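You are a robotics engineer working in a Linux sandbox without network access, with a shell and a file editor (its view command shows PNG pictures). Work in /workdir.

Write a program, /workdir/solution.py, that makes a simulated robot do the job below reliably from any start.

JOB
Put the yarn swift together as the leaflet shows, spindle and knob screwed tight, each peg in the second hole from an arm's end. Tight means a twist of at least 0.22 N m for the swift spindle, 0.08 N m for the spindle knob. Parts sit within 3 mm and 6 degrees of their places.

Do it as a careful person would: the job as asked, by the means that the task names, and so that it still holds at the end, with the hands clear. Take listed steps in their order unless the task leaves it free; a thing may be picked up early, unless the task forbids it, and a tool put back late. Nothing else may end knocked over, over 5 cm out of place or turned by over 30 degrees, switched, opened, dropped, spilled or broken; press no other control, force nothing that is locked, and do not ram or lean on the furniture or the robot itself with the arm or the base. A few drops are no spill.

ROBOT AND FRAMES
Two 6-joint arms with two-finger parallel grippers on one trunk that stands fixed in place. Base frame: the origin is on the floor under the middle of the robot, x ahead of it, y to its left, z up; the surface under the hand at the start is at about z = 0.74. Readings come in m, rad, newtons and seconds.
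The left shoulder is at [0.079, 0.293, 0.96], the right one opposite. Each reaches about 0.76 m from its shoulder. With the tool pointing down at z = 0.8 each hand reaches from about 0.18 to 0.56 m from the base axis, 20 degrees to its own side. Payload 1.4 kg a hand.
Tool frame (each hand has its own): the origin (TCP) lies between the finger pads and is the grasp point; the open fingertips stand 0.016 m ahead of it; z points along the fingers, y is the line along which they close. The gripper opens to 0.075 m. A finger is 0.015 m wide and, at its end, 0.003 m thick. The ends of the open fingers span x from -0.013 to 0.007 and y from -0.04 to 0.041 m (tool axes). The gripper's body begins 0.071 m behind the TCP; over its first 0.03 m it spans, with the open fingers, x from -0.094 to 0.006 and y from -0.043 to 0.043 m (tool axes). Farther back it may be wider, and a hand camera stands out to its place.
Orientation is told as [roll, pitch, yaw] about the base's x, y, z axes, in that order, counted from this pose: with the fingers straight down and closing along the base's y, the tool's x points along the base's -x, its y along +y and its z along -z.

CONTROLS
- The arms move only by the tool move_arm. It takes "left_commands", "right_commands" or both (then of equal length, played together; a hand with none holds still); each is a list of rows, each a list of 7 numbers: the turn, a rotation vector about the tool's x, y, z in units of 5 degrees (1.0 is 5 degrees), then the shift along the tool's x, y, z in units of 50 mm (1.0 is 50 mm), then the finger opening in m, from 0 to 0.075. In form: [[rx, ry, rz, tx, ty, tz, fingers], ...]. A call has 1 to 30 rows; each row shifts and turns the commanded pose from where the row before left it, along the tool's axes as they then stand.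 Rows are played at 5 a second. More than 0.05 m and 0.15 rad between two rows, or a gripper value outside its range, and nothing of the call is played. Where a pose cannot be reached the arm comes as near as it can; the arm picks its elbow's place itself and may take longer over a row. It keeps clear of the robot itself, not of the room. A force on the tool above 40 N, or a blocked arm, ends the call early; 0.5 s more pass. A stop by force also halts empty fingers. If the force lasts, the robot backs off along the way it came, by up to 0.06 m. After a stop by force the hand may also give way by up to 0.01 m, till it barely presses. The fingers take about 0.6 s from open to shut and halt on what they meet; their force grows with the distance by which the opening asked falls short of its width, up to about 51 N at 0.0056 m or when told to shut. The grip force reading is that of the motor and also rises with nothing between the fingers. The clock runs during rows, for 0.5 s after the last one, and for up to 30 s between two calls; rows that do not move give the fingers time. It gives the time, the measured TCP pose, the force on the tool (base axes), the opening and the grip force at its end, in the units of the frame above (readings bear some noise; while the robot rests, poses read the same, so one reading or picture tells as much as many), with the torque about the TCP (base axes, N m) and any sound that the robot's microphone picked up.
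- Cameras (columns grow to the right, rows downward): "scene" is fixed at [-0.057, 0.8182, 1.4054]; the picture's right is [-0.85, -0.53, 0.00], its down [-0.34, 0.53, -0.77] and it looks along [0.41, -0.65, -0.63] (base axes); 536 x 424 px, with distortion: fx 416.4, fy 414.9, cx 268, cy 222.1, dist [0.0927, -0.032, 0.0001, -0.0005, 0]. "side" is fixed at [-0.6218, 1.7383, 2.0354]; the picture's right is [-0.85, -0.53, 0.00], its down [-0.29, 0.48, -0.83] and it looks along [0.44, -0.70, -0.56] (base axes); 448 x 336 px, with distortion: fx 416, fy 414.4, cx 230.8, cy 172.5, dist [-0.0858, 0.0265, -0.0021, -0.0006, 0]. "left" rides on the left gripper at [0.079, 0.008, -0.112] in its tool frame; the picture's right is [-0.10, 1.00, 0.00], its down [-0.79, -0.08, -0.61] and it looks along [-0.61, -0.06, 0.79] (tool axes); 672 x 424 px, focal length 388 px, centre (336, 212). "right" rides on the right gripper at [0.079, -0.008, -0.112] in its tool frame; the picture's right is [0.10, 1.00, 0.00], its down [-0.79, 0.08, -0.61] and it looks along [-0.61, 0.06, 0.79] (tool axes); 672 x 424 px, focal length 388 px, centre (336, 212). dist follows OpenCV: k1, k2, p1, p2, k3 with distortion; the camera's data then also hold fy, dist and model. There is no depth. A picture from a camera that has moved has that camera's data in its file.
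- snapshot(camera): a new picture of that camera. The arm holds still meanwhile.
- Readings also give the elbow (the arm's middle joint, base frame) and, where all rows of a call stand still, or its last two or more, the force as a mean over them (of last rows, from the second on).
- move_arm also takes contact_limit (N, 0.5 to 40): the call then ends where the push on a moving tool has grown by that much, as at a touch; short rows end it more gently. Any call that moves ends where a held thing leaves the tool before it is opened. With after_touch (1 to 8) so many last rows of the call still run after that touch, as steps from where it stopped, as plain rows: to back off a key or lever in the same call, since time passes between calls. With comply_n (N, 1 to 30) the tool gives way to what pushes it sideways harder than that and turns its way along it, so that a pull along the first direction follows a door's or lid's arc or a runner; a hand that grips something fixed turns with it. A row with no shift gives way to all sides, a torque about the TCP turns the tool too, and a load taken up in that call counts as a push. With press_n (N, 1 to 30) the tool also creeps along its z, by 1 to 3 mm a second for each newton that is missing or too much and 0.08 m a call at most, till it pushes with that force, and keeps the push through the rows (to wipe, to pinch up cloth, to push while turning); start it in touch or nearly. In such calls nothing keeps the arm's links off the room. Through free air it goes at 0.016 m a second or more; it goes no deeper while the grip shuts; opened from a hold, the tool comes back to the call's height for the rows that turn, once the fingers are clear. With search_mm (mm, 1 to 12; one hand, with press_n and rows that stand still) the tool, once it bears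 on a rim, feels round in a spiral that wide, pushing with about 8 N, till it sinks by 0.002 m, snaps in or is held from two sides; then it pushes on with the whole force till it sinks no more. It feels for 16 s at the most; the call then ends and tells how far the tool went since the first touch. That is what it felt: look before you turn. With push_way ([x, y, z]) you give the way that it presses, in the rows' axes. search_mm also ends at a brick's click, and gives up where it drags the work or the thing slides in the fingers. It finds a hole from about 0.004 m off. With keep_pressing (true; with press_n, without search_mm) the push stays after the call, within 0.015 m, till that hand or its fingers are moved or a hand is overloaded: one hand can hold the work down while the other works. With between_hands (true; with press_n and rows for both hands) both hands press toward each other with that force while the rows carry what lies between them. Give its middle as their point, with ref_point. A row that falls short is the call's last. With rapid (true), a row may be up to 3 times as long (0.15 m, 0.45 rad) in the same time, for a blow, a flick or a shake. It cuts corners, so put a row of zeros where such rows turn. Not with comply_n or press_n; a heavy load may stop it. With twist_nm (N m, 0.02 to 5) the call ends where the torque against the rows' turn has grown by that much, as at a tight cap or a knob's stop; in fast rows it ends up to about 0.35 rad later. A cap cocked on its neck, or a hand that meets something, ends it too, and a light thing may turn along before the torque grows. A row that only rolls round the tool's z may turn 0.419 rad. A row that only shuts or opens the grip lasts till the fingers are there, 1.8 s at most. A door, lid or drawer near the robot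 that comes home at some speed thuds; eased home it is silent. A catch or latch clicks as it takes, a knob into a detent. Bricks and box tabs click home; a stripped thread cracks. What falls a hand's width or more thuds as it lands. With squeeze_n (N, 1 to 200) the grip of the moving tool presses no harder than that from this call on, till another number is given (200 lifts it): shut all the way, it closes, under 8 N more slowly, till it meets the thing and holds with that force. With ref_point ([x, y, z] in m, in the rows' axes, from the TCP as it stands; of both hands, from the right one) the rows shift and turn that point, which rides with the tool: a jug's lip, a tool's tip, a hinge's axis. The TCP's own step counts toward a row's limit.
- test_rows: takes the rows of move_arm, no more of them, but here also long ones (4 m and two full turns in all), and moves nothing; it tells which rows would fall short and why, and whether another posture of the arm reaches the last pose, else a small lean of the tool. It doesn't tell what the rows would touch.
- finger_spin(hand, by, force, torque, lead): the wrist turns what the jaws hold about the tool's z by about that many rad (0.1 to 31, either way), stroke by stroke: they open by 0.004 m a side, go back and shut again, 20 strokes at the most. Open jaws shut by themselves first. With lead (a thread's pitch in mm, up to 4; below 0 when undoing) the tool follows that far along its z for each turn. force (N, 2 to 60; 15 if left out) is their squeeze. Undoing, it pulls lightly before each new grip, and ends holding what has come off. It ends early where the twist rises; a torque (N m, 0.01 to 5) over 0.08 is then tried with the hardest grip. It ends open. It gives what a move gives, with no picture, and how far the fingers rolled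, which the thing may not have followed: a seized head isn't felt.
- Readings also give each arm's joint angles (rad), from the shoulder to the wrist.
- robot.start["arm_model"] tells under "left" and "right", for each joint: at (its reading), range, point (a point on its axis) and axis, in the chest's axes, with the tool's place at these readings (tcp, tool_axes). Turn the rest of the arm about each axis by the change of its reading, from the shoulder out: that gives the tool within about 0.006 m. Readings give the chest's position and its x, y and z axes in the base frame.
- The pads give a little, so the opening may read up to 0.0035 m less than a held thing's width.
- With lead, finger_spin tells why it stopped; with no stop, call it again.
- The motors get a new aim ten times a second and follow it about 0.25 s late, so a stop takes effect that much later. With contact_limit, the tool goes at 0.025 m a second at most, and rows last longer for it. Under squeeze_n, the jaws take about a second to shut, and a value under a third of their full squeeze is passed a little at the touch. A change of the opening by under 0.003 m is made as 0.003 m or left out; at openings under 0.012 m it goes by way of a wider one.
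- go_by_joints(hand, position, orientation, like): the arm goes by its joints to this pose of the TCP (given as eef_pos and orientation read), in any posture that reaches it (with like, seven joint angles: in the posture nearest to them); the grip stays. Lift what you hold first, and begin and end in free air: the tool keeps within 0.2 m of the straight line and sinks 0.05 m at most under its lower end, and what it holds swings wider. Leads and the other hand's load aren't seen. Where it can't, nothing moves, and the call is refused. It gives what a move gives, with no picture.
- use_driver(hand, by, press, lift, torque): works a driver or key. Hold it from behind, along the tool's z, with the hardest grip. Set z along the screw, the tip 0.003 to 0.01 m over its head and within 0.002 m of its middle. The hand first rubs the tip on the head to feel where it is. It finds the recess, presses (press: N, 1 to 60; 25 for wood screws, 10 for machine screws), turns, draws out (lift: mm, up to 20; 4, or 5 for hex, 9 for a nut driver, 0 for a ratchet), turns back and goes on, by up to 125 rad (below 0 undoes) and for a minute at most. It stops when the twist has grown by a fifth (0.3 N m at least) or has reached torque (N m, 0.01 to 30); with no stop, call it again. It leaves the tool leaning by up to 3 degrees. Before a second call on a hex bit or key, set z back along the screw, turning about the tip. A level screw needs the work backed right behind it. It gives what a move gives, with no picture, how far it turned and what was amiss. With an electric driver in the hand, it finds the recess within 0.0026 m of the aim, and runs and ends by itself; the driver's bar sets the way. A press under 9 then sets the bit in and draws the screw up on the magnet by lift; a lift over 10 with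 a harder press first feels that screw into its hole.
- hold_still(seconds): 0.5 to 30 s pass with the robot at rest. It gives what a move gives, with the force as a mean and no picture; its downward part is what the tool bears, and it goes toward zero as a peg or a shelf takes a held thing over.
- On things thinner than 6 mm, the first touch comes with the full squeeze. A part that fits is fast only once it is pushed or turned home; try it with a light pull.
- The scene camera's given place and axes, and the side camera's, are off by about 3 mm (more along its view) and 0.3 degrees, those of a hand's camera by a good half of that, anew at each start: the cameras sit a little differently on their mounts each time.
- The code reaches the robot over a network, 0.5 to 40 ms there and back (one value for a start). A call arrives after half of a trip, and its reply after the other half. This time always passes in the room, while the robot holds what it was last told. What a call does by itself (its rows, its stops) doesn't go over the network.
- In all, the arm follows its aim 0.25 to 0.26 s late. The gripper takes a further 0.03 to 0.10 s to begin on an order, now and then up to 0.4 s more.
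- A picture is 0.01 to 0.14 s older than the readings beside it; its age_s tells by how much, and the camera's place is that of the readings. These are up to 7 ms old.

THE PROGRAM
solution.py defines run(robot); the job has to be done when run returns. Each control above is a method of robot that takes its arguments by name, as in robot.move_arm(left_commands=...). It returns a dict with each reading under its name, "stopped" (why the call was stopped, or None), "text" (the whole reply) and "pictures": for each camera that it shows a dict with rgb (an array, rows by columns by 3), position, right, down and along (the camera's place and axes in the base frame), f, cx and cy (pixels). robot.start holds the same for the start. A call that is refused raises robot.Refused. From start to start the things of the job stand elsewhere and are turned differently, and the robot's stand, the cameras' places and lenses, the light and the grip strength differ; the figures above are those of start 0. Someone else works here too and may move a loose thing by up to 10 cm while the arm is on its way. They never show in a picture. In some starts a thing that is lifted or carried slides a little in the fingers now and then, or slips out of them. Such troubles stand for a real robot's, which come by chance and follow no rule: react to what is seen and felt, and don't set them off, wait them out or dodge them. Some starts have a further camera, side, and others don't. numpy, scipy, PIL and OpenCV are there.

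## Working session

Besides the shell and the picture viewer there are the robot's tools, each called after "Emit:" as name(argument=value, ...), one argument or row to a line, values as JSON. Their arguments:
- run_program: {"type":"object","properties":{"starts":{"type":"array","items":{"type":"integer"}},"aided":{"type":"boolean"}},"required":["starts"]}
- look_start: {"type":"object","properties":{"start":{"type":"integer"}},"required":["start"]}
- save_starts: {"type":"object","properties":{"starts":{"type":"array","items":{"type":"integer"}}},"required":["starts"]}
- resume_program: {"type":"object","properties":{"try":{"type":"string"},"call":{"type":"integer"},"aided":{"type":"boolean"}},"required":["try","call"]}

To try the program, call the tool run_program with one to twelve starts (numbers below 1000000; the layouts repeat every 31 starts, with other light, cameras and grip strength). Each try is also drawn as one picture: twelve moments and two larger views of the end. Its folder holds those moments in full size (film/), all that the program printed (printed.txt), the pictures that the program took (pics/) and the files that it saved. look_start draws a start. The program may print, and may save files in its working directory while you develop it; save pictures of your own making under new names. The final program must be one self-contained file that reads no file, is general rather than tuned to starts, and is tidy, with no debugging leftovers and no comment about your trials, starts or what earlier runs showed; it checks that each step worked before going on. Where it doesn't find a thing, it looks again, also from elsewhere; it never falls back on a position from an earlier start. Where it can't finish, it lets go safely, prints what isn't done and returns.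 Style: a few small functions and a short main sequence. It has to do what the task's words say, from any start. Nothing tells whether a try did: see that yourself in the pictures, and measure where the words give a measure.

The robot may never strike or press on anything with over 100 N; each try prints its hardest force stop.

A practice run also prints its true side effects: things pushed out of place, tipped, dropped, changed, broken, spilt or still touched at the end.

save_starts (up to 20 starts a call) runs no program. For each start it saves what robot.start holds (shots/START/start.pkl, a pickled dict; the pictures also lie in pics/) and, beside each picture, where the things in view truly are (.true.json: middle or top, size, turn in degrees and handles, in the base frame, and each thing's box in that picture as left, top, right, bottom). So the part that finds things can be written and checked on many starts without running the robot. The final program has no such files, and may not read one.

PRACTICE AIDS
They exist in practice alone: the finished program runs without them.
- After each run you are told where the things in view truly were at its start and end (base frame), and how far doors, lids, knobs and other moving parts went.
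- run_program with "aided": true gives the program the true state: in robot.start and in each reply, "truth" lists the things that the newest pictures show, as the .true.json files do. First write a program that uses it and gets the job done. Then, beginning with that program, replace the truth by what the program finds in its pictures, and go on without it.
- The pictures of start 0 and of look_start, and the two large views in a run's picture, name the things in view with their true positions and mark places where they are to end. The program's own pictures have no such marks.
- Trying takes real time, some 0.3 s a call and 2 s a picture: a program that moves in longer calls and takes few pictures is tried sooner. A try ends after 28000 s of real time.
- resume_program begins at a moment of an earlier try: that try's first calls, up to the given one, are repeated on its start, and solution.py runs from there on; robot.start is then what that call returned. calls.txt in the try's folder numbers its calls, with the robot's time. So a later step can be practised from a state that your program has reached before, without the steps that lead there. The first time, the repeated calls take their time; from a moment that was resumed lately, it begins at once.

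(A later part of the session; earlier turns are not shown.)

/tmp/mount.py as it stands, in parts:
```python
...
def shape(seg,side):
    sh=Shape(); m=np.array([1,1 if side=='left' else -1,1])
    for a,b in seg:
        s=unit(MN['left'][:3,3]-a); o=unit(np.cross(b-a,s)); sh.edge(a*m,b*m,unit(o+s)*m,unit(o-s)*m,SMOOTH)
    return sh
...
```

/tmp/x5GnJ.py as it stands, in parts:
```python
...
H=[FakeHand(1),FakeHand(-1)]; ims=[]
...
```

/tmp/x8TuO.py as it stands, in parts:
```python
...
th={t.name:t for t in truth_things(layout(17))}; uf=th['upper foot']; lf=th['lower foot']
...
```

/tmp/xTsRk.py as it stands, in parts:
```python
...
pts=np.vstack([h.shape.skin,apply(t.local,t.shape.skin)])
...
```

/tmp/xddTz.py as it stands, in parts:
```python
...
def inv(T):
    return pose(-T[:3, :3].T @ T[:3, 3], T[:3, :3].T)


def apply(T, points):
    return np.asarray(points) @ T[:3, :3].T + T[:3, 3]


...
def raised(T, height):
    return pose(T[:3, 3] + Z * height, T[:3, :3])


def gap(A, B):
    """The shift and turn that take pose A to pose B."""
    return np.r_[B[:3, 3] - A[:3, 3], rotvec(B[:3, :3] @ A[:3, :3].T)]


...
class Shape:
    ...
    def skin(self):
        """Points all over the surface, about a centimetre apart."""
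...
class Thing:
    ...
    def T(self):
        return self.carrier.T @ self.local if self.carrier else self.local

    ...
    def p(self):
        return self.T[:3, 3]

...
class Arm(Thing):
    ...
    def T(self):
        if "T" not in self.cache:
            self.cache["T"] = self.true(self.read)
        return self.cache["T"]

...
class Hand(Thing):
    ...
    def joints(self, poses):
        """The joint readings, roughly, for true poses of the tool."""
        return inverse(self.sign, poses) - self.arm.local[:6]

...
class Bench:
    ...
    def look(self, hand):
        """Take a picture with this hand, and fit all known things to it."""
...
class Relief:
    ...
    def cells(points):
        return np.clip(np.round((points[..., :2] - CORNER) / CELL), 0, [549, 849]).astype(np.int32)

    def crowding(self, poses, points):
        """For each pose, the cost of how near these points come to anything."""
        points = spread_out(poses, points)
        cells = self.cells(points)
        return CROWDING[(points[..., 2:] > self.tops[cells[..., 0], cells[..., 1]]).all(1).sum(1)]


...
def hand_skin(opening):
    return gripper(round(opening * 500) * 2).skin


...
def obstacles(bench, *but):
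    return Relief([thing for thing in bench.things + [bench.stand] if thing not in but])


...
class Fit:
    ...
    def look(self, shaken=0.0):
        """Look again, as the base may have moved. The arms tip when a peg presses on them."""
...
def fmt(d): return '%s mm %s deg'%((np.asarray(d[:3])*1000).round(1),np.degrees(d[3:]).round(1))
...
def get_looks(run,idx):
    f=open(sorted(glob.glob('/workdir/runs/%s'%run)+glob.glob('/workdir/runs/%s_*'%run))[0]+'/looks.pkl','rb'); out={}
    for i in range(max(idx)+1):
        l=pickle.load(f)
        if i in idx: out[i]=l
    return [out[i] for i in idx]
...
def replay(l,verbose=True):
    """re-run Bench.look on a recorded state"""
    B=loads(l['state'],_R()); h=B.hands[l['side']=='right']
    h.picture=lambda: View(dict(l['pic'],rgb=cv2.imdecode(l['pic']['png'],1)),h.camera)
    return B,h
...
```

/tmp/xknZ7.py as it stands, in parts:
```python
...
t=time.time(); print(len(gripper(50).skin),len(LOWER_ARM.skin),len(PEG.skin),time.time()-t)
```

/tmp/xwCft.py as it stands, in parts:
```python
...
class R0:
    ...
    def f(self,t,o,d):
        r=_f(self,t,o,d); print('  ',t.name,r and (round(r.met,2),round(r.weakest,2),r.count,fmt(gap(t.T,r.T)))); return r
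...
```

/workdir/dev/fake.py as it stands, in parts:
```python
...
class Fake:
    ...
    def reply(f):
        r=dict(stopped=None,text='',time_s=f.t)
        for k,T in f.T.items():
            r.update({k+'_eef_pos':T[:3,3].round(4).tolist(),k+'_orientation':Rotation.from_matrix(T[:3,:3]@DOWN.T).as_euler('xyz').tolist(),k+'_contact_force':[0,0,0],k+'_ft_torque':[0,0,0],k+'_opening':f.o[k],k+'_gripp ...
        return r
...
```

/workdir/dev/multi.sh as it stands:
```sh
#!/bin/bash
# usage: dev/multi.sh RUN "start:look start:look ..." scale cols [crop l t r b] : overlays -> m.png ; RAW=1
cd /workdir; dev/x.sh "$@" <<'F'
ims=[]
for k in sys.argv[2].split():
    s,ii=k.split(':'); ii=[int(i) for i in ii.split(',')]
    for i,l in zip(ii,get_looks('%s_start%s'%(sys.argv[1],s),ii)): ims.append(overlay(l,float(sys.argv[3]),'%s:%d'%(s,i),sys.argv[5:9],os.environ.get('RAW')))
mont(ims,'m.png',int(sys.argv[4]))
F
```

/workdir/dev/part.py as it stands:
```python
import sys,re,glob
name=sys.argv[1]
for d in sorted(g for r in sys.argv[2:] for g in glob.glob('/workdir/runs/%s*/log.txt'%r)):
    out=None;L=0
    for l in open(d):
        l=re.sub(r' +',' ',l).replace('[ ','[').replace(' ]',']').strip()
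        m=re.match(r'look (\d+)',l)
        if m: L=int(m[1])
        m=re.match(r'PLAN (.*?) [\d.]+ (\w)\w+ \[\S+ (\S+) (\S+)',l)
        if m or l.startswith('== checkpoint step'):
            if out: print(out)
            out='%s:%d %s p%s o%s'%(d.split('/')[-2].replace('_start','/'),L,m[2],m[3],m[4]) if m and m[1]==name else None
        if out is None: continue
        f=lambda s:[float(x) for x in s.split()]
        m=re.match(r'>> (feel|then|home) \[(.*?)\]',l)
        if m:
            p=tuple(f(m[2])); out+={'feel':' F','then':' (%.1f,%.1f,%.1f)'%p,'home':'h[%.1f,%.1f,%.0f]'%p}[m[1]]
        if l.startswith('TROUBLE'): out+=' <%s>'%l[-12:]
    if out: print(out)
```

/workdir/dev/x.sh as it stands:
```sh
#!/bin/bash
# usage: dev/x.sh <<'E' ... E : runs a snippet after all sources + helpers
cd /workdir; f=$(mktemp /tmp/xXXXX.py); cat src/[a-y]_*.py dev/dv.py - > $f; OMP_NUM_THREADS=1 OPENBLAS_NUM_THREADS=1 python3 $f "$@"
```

View /workdir/m.png

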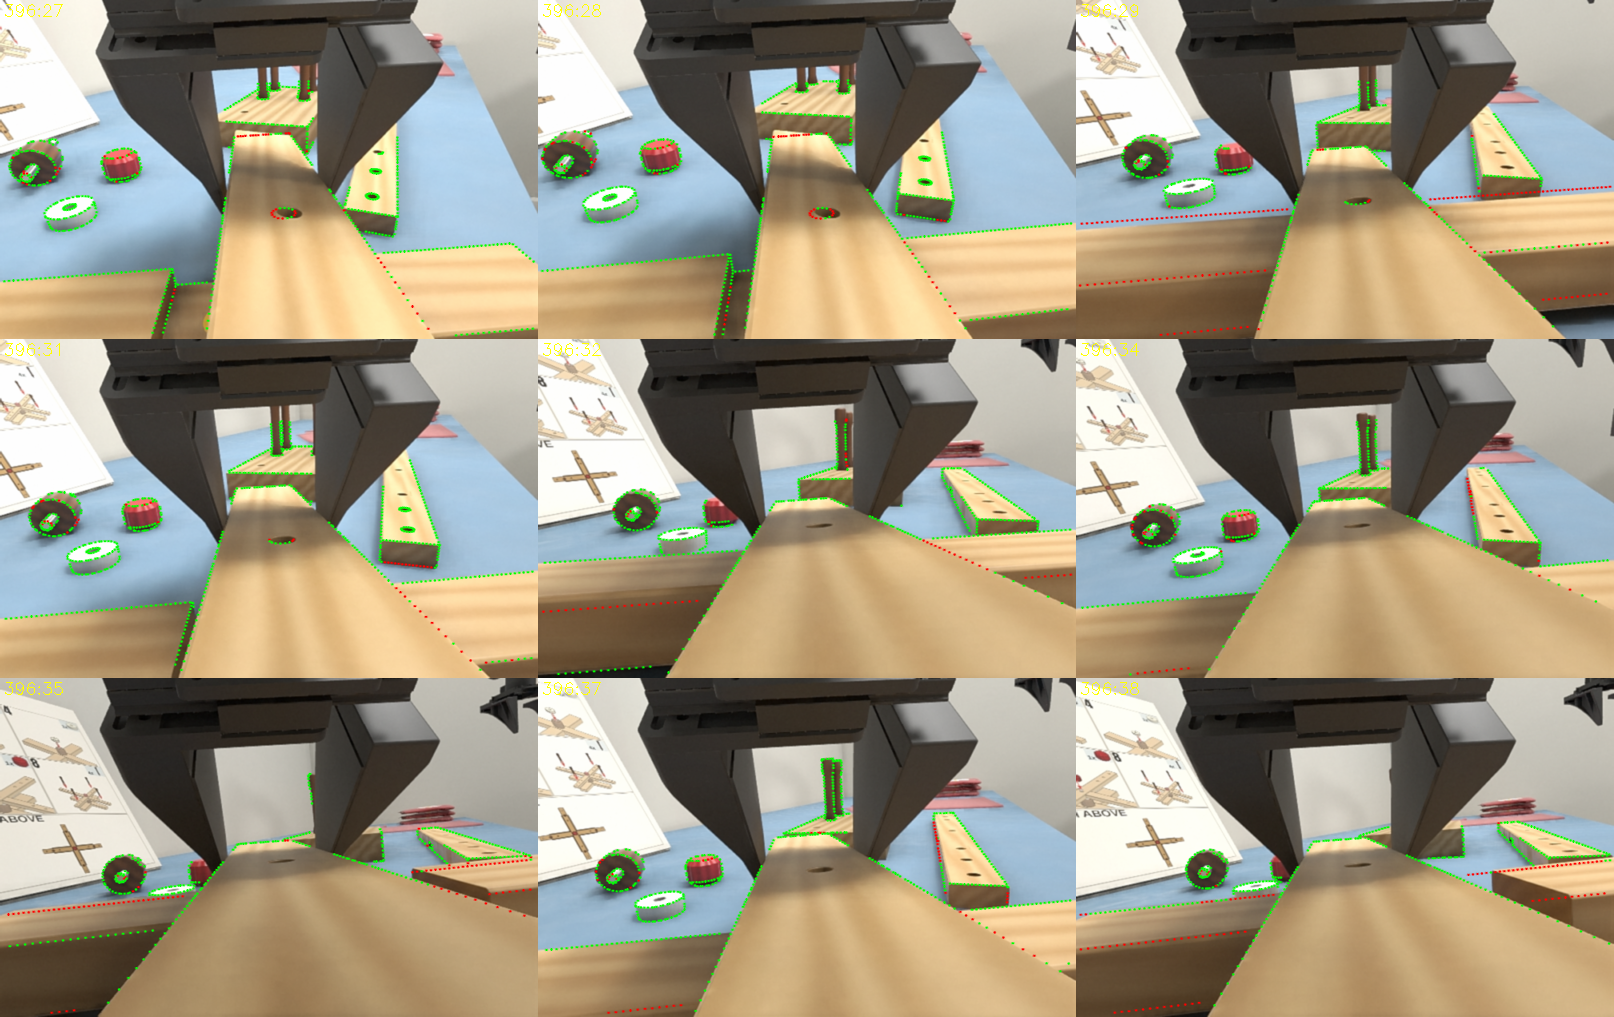

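```bash
cd /workdir && sed -n '/checkpoint step1/,/checkpoint step2/p' runs/041_start396/log.txt | grep 'PLAN\|look 2[3-6]' | cut -c1-140; grep -h 'PLAN upper foot' runs/03[45]*/log.txt runs/041*/log.txt | awk '{$1=$2=$3=$4="";print}' | sort | uniq -c | sort -rn | head -20; dev/x.sh <<'E'
for i,l in zip((26,27,28,29,32,35),get_looks('041_start396',[26,27,28,29,32,35])):
    B,h=replay(l); B.look(h); t=h.held; H=inv(t.T)@h.T
    print(i,'tool in bar',(H[:3,3]*1000).round(1),'z axis',H[:3,2].round(2),[(u['name'][:5],u['centre'],u['yaw'],u['tilt']) for u in l['truth'] if 'foot' in u['name']])
E
```

```text
PLAN upper foot 5.6 left [ 3.14  0.6   0.04  0.04 -0.18]
 look 24 left Ufoot(-1,-1,-2|0.2)
 look 25 left Ufoot
 look 26 left Ufoot(0,4,-2|0.3)
PLAN upper foot 2.2 left [3.14 0.6  0.04 0.04 0.  ]
PLAN peg 1.3 right [1.05 0.6  0.   0.01 0.  ]
PLAN peg 1.5 left [5.5  0.6  0.   0.01 0.  ]
PLAN peg 2.5 left [5.5  0.75 0.   0.01 0.  ]
     22     left [0. 0.3 0.05 0.04 0. ]
     10     left [0. 0.3 0.04 0.04 0. ]
      5     left [3.14 0.3 0.05 0.04 0. ]
      3     left [0. 0.45 0.05 0.04 0. ]
      2     left [ 0. 0. -0.05 0.04 0. ]
      1     left [3.14 0.6 0.04 0.04 0. ]
      1     left [3.14 0.3 0.04 0.04 0. ]
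      1     left [0. 0.6 0.04 0.04 0. ]
      1     left [ 3.14 0.6 0.04 0.04 -0.18]
      1     left [ 0. 0.3 0.04 0.04 -0.18]
26 tool in bar [-30.7  -0.3  12.4] z axis [-0.56  0.   -0.83] [('lower', [0.389, 0.236, 0.752], -150.0, 0), ('upper', [0.563, 0.557, 0.764], -84.0, 2)]
27 tool in bar [-30.3  -0.3  12.7] z axis [-0.56  0.   -0.83] [('lower', [0.389, 0.236, 0.752], -150.0, 0), ('upper', [0.364, 0.225, 0.794], 121.0, 12)]
28 tool in bar [-30.1  -0.4  12.9] z axis [-0.57  0.   -0.82] [('lower', [0.389, 0.236, 0.752], -150.0, 0), ('upper', [0.375, 0.229, 0.783], 119.0, 12)]
29 tool in bar [-31.2   0.2  11. ] z axis [-0.65 -0.01 -0.76] [('lower', [0.396, 0.244, 0.753], -150.0, 5), ('upper', [0.397, 0.244, 0.764], 120.0, 5)]
32 tool in bar [-30.   -0.3   9.4] z axis [-0.73 -0.   -0.68] [('lower', [0.395, 0.245, 0.754], -151.0, 6), ('upper', [0.414, 0.254, 0.765], 120.0, 6)]
35 tool in bar [-28.1  -0.3   9.1] z axis [-0.75 -0.01 -0.66] [('lower', [0.398, 0.246, 0.752], -150.0, 0), ('upper', [0.427, 0.263, 0.763], 121.0, 1)]
```

```bash
cd /workdir && python3 dev/part.py spindle 041_start364 | cut -c1-1800; grep 'PLAN.*spindle\|fit spindle' runs/041_start364/log.txt; sed -n '/checkpoint step2/,/checkpoint step3/p' runs/041_start364/log.txt | cut -c1-140 | sed -n 12,62p;
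```

```text
041/364:24 l p0.8 o-0.01 F (0.5,0.3,-5.9)h[0.6,0.2,-6]h[0.2,-0.1,-6]h[0.4,0.2,-6]h[-0.4,0.0,-5]h[0.2,0.3,-6]h[-0.1,0.1,-6]h[-0.3,0.1,-6] (0.7,0.9,-6.3)h[0.4,0.6,-6]h[0.0,0.2,-5]h[-0.2,0.3,-6]h[0.8,0.2,-6]h[-0.1,0.3,-6]h[0.0,0.3,-6]h[0.8,0.2,-6] (-1.5,0.7,0.9) (-0.4,-1.7,0.3) (-1.2,-0.3,0.1) (-1.9,1.0,-0.0) (-0.0,-2.7,0.2) (-1.8,1.3,-0.2) (-0.4,-0.7,0.2) (0.3,-1.1,-0.2) F (3.1,1.0,0.1) (0.8,0.8,-5.9)h[0.7,0.6,-5]h[0.7,0.8,-4]h[0.4,0.7,-4]h[1.0,1.3,-2]h[1.1,1.6,-2]h[1.0,1.4,-1] (1.5,-0.9,1.4) (-0.4,-1.4,0.4) (-0.5,-0.2,0.3) (-0.6,0.8,-0.1) (2.2,-0.6,0.2) (2.8,-0.9,-0.0) (2.4,-0.1,0.1) (1.8,0.9,-0.0) F (-1.5,-1.0,-0.2) (-1.5,0.3,0.1) (1.1,1.7,-4.1)h[1.1,1.8,-3]h[1.3,2.1,-2] (1.8,0.4,0.1) (1.3,2.2,-3.4)h[1.3,2.0,-3]h[1.2,2.0,-2] (0.1,-0.2,0.1) (-0.6,0.8,-0.0) (-2.2,0.3,0.0) (-2.3,0.9,0.0) (-2.4,1.6,0.0) F (-0.3,3.6,-0.1) (-2.6,0.1,-0.3) (-2.6,1.7,0.3) (-1.8,0.7,0.0) (0.8,1.1,-4.0)h[0.8,1.3,-3]h[0.2,1.0,-2] (1.0,2.0,-3.9)h[1.2,2.1,-3]h[1.2,1.6,-1] (1.5,-1.2,0.9) (-2.2,-0.7,-0.1) (-2.5,0.5,0.1) (-2.3,1.2,-0.0) <es not go in>
041/364:109 l p0.9 o-0.01 F (0.1,-0.9,-5.4)h[-0.7,-0.5,-12]
PLAN spindle 4.0 left [ 3.14  0.8  -0.01  0.03  0.2 ]
>> fit spindle left -0.76 [-0.32  0.91  1.66  1.05  0.94  0.93]
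PLAN spindle 2.3 left [ 3.14  0.9  -0.01  0.03  0.  ]
>> fit spindle left -0.65 [ 0.47  0.73  1.93  0.72  2.22 -1.3 ]
 look 27 left spindle block peg ring peg peg. Ufoot peg. Lfoot
>> fit spindle left -0.76 [-0.32  0.91  1.66  1.05  0.94  0.93]
   #83 145.6s l 30r  [0.3909, 0.2726, 0.8154] F [-1.5, -0.5, -0.3] M [0.0, 0.03, 0.0] g 0.0331 56 
 look 28 left Ufoot(-1,0,1|0.6) Lfoot spindle Uarm(-1,-0,1|0.2) ring(1,1,1|0.4) Larm
   #85 146.8s l 2r  [0.3911, 0.2698, 0.8069] F [-0.4, 0.1, -0.5] M [0.02, -0.01, -0.03] g 0.0331 57 
 look 29 left Ufoot(-0,-1,0|0.3) Lfoot spindle Uarm ring Larm
   #87 149.4s l 8r  [0.3853, 0.2685, 0.8007] F [-0.7, 0.6, 3.9] M [0.02, -0.02, -0.02] g 0.0331 57 
>> peck spindle [0 6] [-1.9  5.5  0.4] [ 0.  -0.4 -0.4]
 look 30 left Ufoot(-0,1,-0|0.1) Lfoot spindle Uarm ring
>> feel [-3.2  5.   0.6]
   #89 151.9s l 8r  [0.3905, 0.2711, 0.7947] F [0.0, -0.4, 0.6] M [-0.05, 0.02, 0.03] g 0.0331 57 
>> peck spindle [0. 0.] [ 0.6  0.1 -5.9] [ 0.2  0.3 -0.2]
 look 31 left Ufoot spindle Lfoot Uarm Larm ring
>>   then [ 0.5  0.3 -5.9] -6.0
   #91 153.8s l 4r  [0.3914, 0.2717, 0.7949] F [0.5, -0.4, 0.1] M [-0.01, 0.02, -0.05] g 0.0331 57 
 look 32 left Ufoot(1,-0,-0|0.3) spindle Lfoot Uarm Larm ring
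>> home [ 0.6  0.2 -5.8] -12.0 -5.9
   #93 157.9s l 15r  [0.3929, 0.2721, 0.7947] F [0.7, -1.0, 0.4] M [0.11, -0.01, 0.03] g 0.0331 57 
 look 33 left Ufoot(2,1,-0|0.1) spindle Lfoot Uarm Larm ring
>> home [ 0.2 -0.1 -5.9] -12.0 -6.0
   #95 162.2s l 15r  [0.3936, 0.2722, 0.7948] F [-3.9, -0.8, 3.6] M [0.52, -0.19, 0.07] g 0.0331 57 
 look 34 left Ufoot spindle Lfoot Uarm Larm ring
>> home [ 0.4  0.2 -5.5] -12.0 -6.0
   #97 166.3s l 15r  [0.3937, 0.2712, 0.7951] F [0.9, 0.3, 1.2] M [0.19, -0.04, -0.01] g 0.0331 58 
 look 35 left Ufoot spindle Lfoot Uarm Larm ring
>> home [-0.4  0.  -5.2] -12.0 -5.6
   #99 170.4s l 15r  [0.3939, 0.2701, 0.7947] F [-0.5, -0.1, 1.8] M [0.2, -0.1, -0.05] g 0.0331 57 
 look 36 left Ufoot(0,-2,-0|0.2) spindle Lfoot Uarm Larm ring
>> home [ 0.2  0.3 -5.7] -12.0 -6.1
   #101 174.5s l 15r  [0.3939, 0.2697, 0.7943] F [-1.0, 0.3, 1.4] M [0.28, -0.07, 0.11] g 0.0331 57 
 look 37 left Ufoot spindle Lfoot Uarm Larm ring
>> home [-0.1  0.1 -6. ] -12.0 -6.4
   #103 178.7s l 15r  [0.3939, 0.2696, 0.7942] F [-1.1, 1.2, 3.5] M [0.41, -0.17, 0.01] g 0.0331 57 
 look 38 left Ufoot spindle Lfoot Uarm Larm ring
>> home [-0.3  0.1 -6. ] -12.0 -6.5
   #105 181.5s l 8r  [0.3935, 0.2714, 0.7938] F [1.2, 0.2, 0.2] M [0.14, -0.03, 0.07] g 0.0331 57 
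>> peck spindle [-0.5 -0.2] [ 1.7  0.9 -6.4] [-0.1  0.5  0. ]
 look 39 left Ufoot spindle Lfoot Uarm Larm ring
>>   then [ 0.7  0.9 -6.3] -7.0
   #107 183.3s l 5r  [0.3937, 0.2709, 0.7945] F [-1.0, 0.1, 2.1] M [0.23, -0.05, -0.02] g 0.0331 57 
 look 40 left Ufoot spindle Lfoot Uarm Larm ring
>> home [ 0.4  0.6 -5.5] -12.0 -6.3
   #109 187.5s l 15r  [0.3942, 0.2699, 0.7948] F [-0.7, 0.7, 2.9] M [0.22, -0.09, 0.0] g 0.0331 57 
 look 41 left Ufoot spindle Lfoot Uarm Larm ring
>> home [ 0.   0.2 -5. ] -12.0 -5.9
   #111 191.5s l 15r  [0.3942, 0.2694, 0.7942] F [-2.6, 1.0, 3.9] M [0.5, -0.15, 0.09] g 0.0331 57 
 look 42 left Ufoot spindle Lfoot Uarm Larm ring
>> home [-0.2  0.3 -5.6] -12.0 -6.5
   #113 195.4s l 15r  [0.3941, 0.2692, 0.7941] F [-2.6, -1.2, 1.0] M [0.27, -0.06, -0.08] g 0.0331 57 
 look 43 left Ufoot spindle Lfoot(-0,-1,0|0.0) Uarm Larm ring
>> home [ 0.8  0.2 -5.6] -12.0 -6.6
```

```bash
cd /workdir && dev/multi.sh 041 "364:29,30,31,32,33,36,48,60" 2 4 236 120 456 330; dev/x.sh <<'E'
idx=[29,30,31,32,33,36,48,60]
for i,l in zip(idx,get_looks('041_start364',idx)):
    tr={u['name']:u for u in l['truth']}; s=tr['swift spindle']; f=tr['upper swift foot']; th=dict(l['things'])
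    print(i,'true rel',(np.array(s['centre'])-f['centre'])*1000,'tilt',s['tilt'],'est rel',((th['spindle'][:3,3]-th['upper foot'][:3,3])*1000).round(1),'tilt',np.degrees(th['spindle'][:2,2]).round(1))
E
```

```text
29 true rel [ 1.  1. 63.] tilt 1 est rel [ 0.5  0.7 63.5] tilt [ 0.3 -0.1]
30 true rel [-5. -2. 57.] tilt 0 est rel [-5.2 -1.7 57.6] tilt [0.4 0.8]
31 true rel [ 0.  0. 51.] tilt 0 est rel [-0.2  0.5 51.1] tilt [ 0.1 -0. ]
32 true rel [ 1.  0. 51.] tilt 0 est rel [ 0.2  1.1 51.2] tilt [0.4 0.7]
33 true rel [ 0.  1. 51.] tilt 1 est rel [ 0.1  0.7 51.1] tilt [0.  0.7]
36 true rel [ 0.  0. 51.] tilt 0 est rel [ 0.2  0.7 51.3] tilt [0.6 0.7]
48 true rel [ 2.  0. 57.] tilt 0 est rel [ 1.6 -0.3 57.3] tilt [0.1 0.5]
60 true rel [ 0.  2. 52.] tilt 1 est rel [-0.   1.6 52.4] tilt [0.7 1.2]
```

View /workdir/m.png

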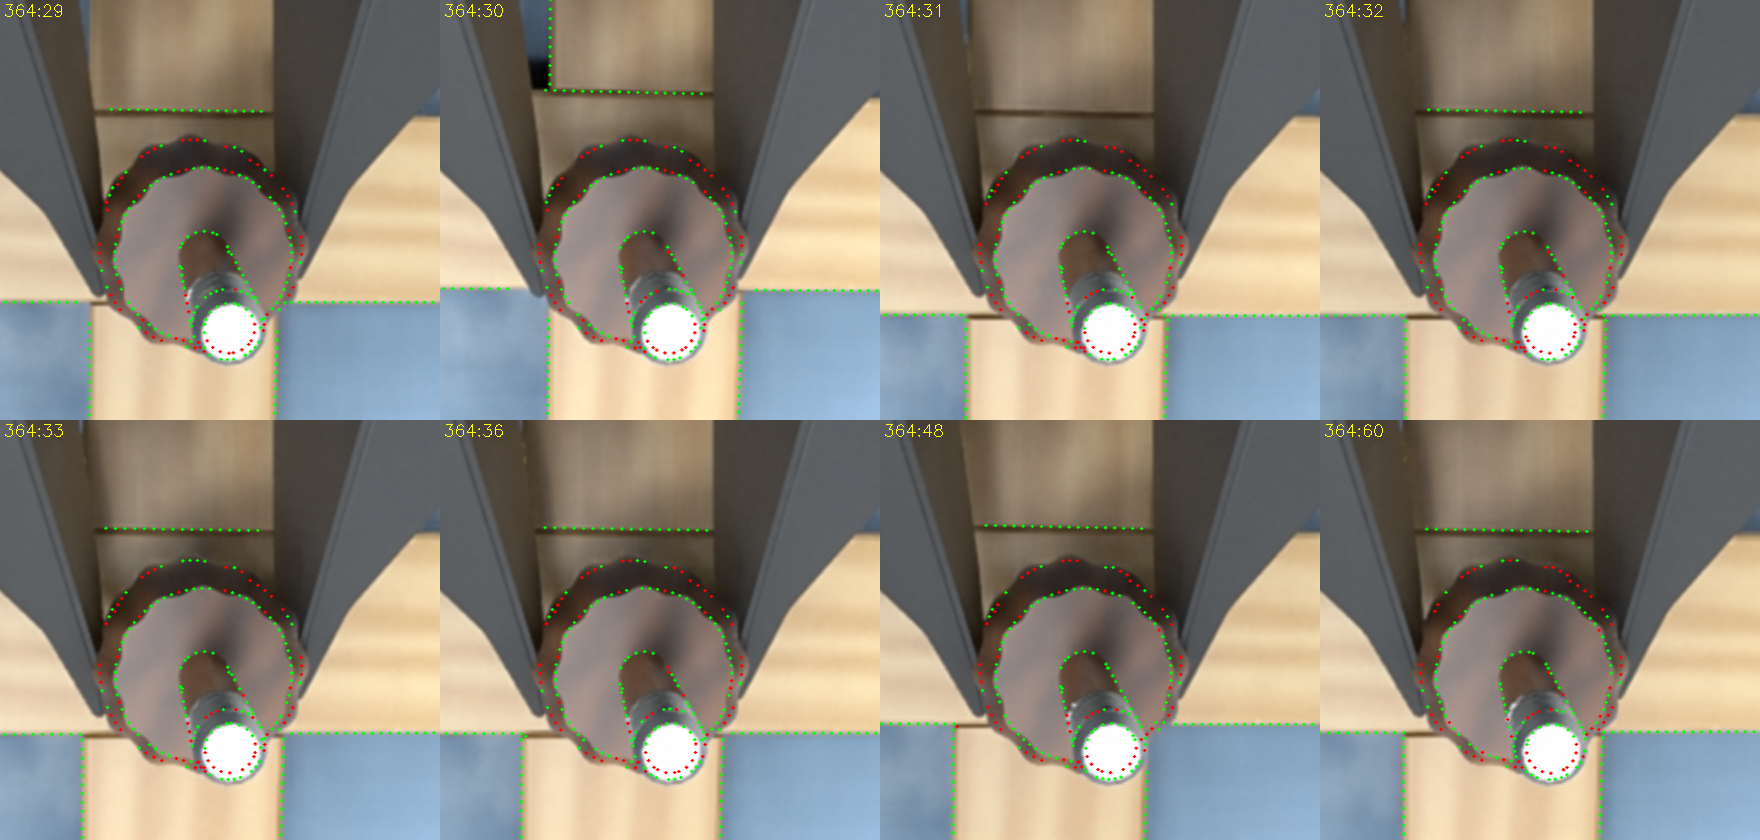

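```bash
cd /workdir && dev/x.sh <<'E'
for i,l in zip((34,115),get_looks('041_start364',[34,115])):
    B,h=replay(l); B.look(h)
    R=obstacles(B,h.held); pts=apply(h.T,h.shape.skin); c=R.cells(pts); gapz=pts[:,2]-(R.tops[c[:,0],c[:,1],0]+0.004)
    o=np.argsort(gapz)[:6]
    print(i,h.T.round(3),h.opening)
    for k in o: print('  ',(h.shape.skin[k]*1000).round(0),pts[k].round(3).tolist(),(gapz[k]*1000).round(1))
    print([(t.name,t.p.round(3).tolist()) for t in B.things], h.joints(h.T))
    print(R.crowding(np.array([raised(h.T,-0.006)]),hand_skin(0.046)))
E
grep -n 'left_elbow\|#95 ' runs/041_start364/log.txt | head -3; sed -n 1,12p src/d_kin.py
```

```text
34 [[-0.11 -0.99 -0.12  0.4 ]
 [-0.7   0.17 -0.69  0.28]
 [ 0.7   0.01 -0.71  0.79]
 [ 0.    0.    0.    1.  ]] 0.0331
   [-99. -27. -71.] [0.446, 0.389, 0.773] 9.5
   [-99. -12. -71.] [0.43, 0.391, 0.773] 9.7
   [-99.  -4. -71.] [0.422, 0.393, 0.773] 9.8
   [-99.  12. -71.] [0.407, 0.395, 0.774] 10.0
   [-91. -25. -64.] [0.441, 0.379, 0.774] 10.2
   [-91. -12. -64.] [0.429, 0.381, 0.774] 10.3
[('leaflet', [0.632, 0.221, 0.74]), ('block', [0.467, -0.039, 0.755]), ('lower arm', [0.277, 0.54, 0.748]), ('upper arm', [0.3, 0.023, 0.748]), ('lower foot', [0.397, 0.27, 0.752]), ('upper foot', [0.398, 0.27, 0.752]), ('knob', [0.374, 0.466, 0.751]), ('ring', [0.551, 0.123, 0.745]), ('spindle', [0.398, 0.271, 0.803]), ('peg', [0.451, -0.067, 0.805]), ('peg', [0.498, -0.037, 0.805]), ('peg', [0.481, -0.113, 0.805]), ('peg', [0.528, -0.083, 0.805])] [-0.33  0.92  1.63  1.1   0.93  0.92]
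[2.]
115 [[ 0.21  0.97  0.15  0.41]
 [ 0.77 -0.25  0.58  0.27]
 [ 0.6  -0.01 -0.8   0.8 ]
 [ 0.    0.    0.    1.  ]] 0.0328
   [-4. 18. 16.] [0.429, 0.27, 0.786] 20.7
   [-4. 18. 16.] [0.429, 0.27, 0.786] 20.7
   [-4. 16. 16.] [0.427, 0.27, 0.786] 20.7
   [-4. 16. 16.] [0.427, 0.27, 0.786] 20.7
   [ -4. -16.  16.] [0.396, 0.278, 0.786] 20.9
   [ -4. -16.  16.] [0.396, 0.278, 0.786] 20.9
[('leaflet', [0.633, 0.221, 0.74]), ('block', [0.467, -0.039, 0.755]), ('lower arm', [0.278, 0.54, 0.748]), ('upper arm', [0.3, 0.023, 0.748]), ('lower foot', [0.402, 0.271, 0.752]), ('upper foot', [0.402, 0.271, 0.752]), ('knob', [0.375, 0.466, 0.751]), ('ring', [0.551, 0.122, 0.745]), ('spindle', [0.411, 0.269, 0.811]), ('peg', [0.452, -0.067, 0.805]), ('peg', [0.499, -0.037, 0.805]), ('peg', [0.481, -0.113, 0.805]), ('peg', [0.528, -0.083, 0.805])] [ 0.47  0.7   1.89  0.78  2.22 -1.32]
[0.15]
154:   #95 162.2s l 15r  [0.3936, 0.2722, 0.7948] F [-3.9, -0.8, 3.6] M [0.52, -0.19, 0.07] g 0.0331 57 

# ---------------------------------------------------------------- kinematics

LIMITS = np.array([[-2.583, 3.019], [-1.536, 2.059], [0.34, 3.054], [-1.536, 1.536], [0.035, 3.107], [-2.059, 2.059]])
UPPER, FORE, BEND, WRIST = 0.264, 0.2523, 0.2403, 0.0739
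WRIST_TO_TCP = np.array([0.044, 0, 0.1664])
STIFFNESS = np.array([80, 80, 80, 10, 10, 10])


def shoulder(sign):
    return np.array([0.06, 0.3 * sign, 0.96])
```

```bash
cd /workdir && dev/x.sh <<'E'
idx=(31,34,38,60,63,77,78,115)
for i,l in zip(idx,get_looks('041_start364',idx)):
    B,h=replay(l); B.look(h)
    f=B.parts['lower foot']; c=np.array([(x,y,0.012) for x in (-0.14,0.14) for y in (-0.022,0.022)])
    c=apply(inv(h.T)@f.T,c); c=c[c[:,0]<-0.05]
    print(i,(c*1000).round(0).tolist(),'rel z %.1f'%((h.held.p[2]-f.p[2])*1000),h.force,h.reply['left_ft_torque'], 'read-true',fmt(gap(h.arm.read,h.T)))
E
cat start0/pics/000_left.json; python3 - <<'E'
import cv2
im=cv2.imread('/workdir/start0/pics/000_scene.png'); print(im.shape)
cv2.imwrite('/workdir/m.png',cv2.resize(im,None,fx=2.5,fy=2.5,interpolation=cv2.INTER_CUBIC))
E
```

```text
31 [[-117.0, -35.0, -71.0], [-119.0, 9.0, -74.0]] rel z 51.8 [ 0.  -0.4  0.6] [-0.05, 0.02, 0.03] read-true [ 5.7  2.8 -1.5] mm [ 0.4 -3.7  0.5] deg
34 [[-115.0, -34.0, -73.0], [-118.0, 10.0, -75.0]] rel z 51.6 [-3.9 -0.8  3.6] [0.52, -0.19, 0.07] read-true [ 5.4  2.6 -1.8] mm [ 0.5 -3.6  0.5] deg
38 [[-115.0, -33.0, -73.0], [-118.0, 11.0, -76.0]] rel z 50.9 [-1.1  1.2  3.5] [0.41, -0.17, 0.01] read-true [ 5.5  3.3 -2. ] mm [ 0.5 -3.6  0.5] deg
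60 [[-115.0, -33.0, -72.0], [-118.0, 10.0, -75.0]] rel z 52.5 [-2.4 -0.2  3.8] [0.43, -0.13, 0.02] read-true [ 5.4  3.1 -1.8] mm [ 0.6 -3.7  0.6] deg
63 [[-114.0, -34.0, -73.0], [-117.0, 10.0, -75.0]] rel z 54.3 [-2.5 -1.1  5.1] [0.57, -0.19, 0.05] read-true [ 5.3  3.  -1.9] mm [ 0.6 -3.7  0.5] deg
77 [[-118.0, -32.0, -73.0], [-121.0, 12.0, -75.0]] rel z 55.5 [-1.2  0.2  4.5] [0.04, 0.0, 0.01] read-true [ 5.1  2.9 -1.6] mm [ 0.5 -3.7  0.6] deg
78 [[-118.0, -33.0, -73.0], [-121.0, 11.0, -75.0]] rel z 55.8 [-0.8 -0.6  3.5] [-0.01, 0.0, 0.03] read-true [ 5.2  2.8 -1.7] mm [ 0.5 -3.7  0.6] deg
115 [[-134.0, 14.0, -53.0], [-134.0, -30.0, -53.0]] rel z 59.2 [-1.4 -1.2  4.8] [-0.05, 0.02, 0.01] read-true [ 1.  -3.  -3.4] mm [-2.9 -3.6  0.6] deg
{"position": [0.2711, 0.1883, 1.0764], "right": [0.1003, 0.9949, -0.0053], "down": [0.7871, -0.0761, 0.6122], "along": [0.6087, -0.0655, -0.7906], "f": 387.5, "cx": 336.0, "cy": 212.0, "age_s": 0.028}(424, 536, 3)
```

View /workdir/m.png

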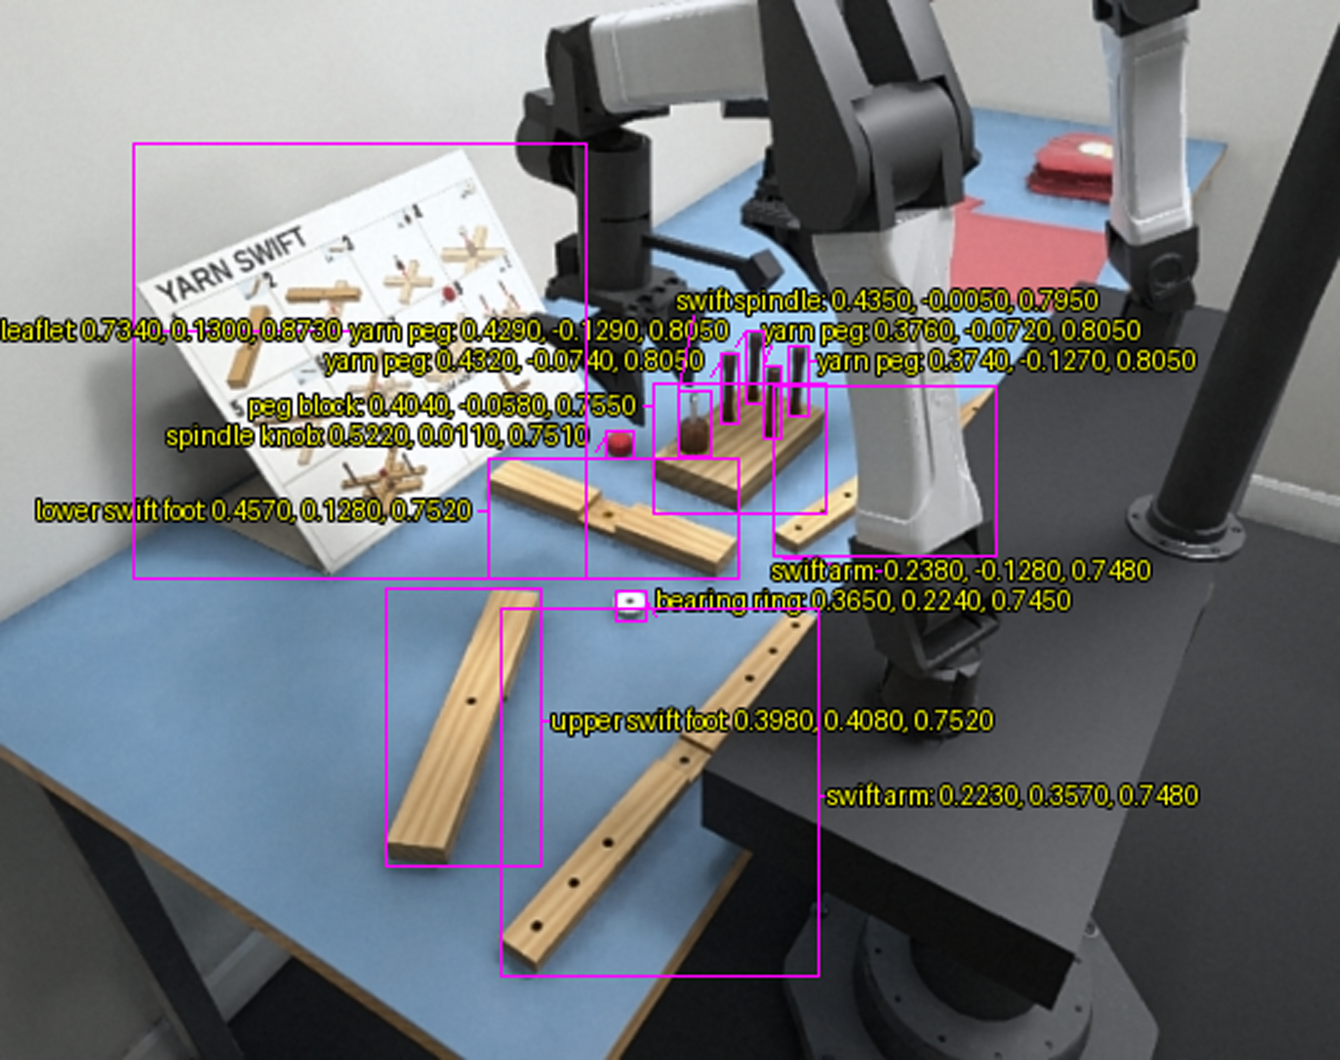

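```bash
cd /workdir; ls; wc -l src/*.py; ls runs | tail -15; diff -rq src bak/src_041; cat dev/final.sh; cat dev/build.sh
```

```text
__pycache__
bak
dev
exp
lay0.png
lay1.png
m.png
m1.png
m2.png
pics
runs
shots
solution.py
src
src_old
start0
tools_lay.py
    95 src/a_geom.py
   167 src/b_shapes.py
   107 src/c_belief.py
    62 src/d_kin.py
   207 src/e_vision.py
   161 src/f_hand.py
   254 src/g_bench.py
   265 src/h_plan.py
   412 src/i_steps.py
   442 src/j_fit.py
    84 src/k_main.py
  2256 total
038_start363
039_start367
040_start346
041_start364
041_start376
041_start378
041_start380
041_start382
041_start386
041_start387
041_start389
041_start392
041_start396
041_start397
041_start399
#!/bin/bash
# the self-contained build of solution.py
cd /workdir; cat src/[a-y]_*.py | grep -v '#D$' | cat -s | python3 -c "
import sys,re
s=sys.stdin.read()
s=re.sub(r'\n+(?=(def |class |@functools|# -----))',lambda m:'\n\n\n',s)
s=re.sub(r'(@functools.cache)\n+',r'\1\n',s)
sys.stdout.write(s)" > solution.py; python3 -m py_compile solution.py; wc solution.py
#!/bin/bash
# usage: dev/build.sh files... : dev build of solution.py
cd /workdir; cat src/[a-y]_*.py dev/dv.py dev/hooks.py "$@" > solution.py; python3 -m py_compile solution.py
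```

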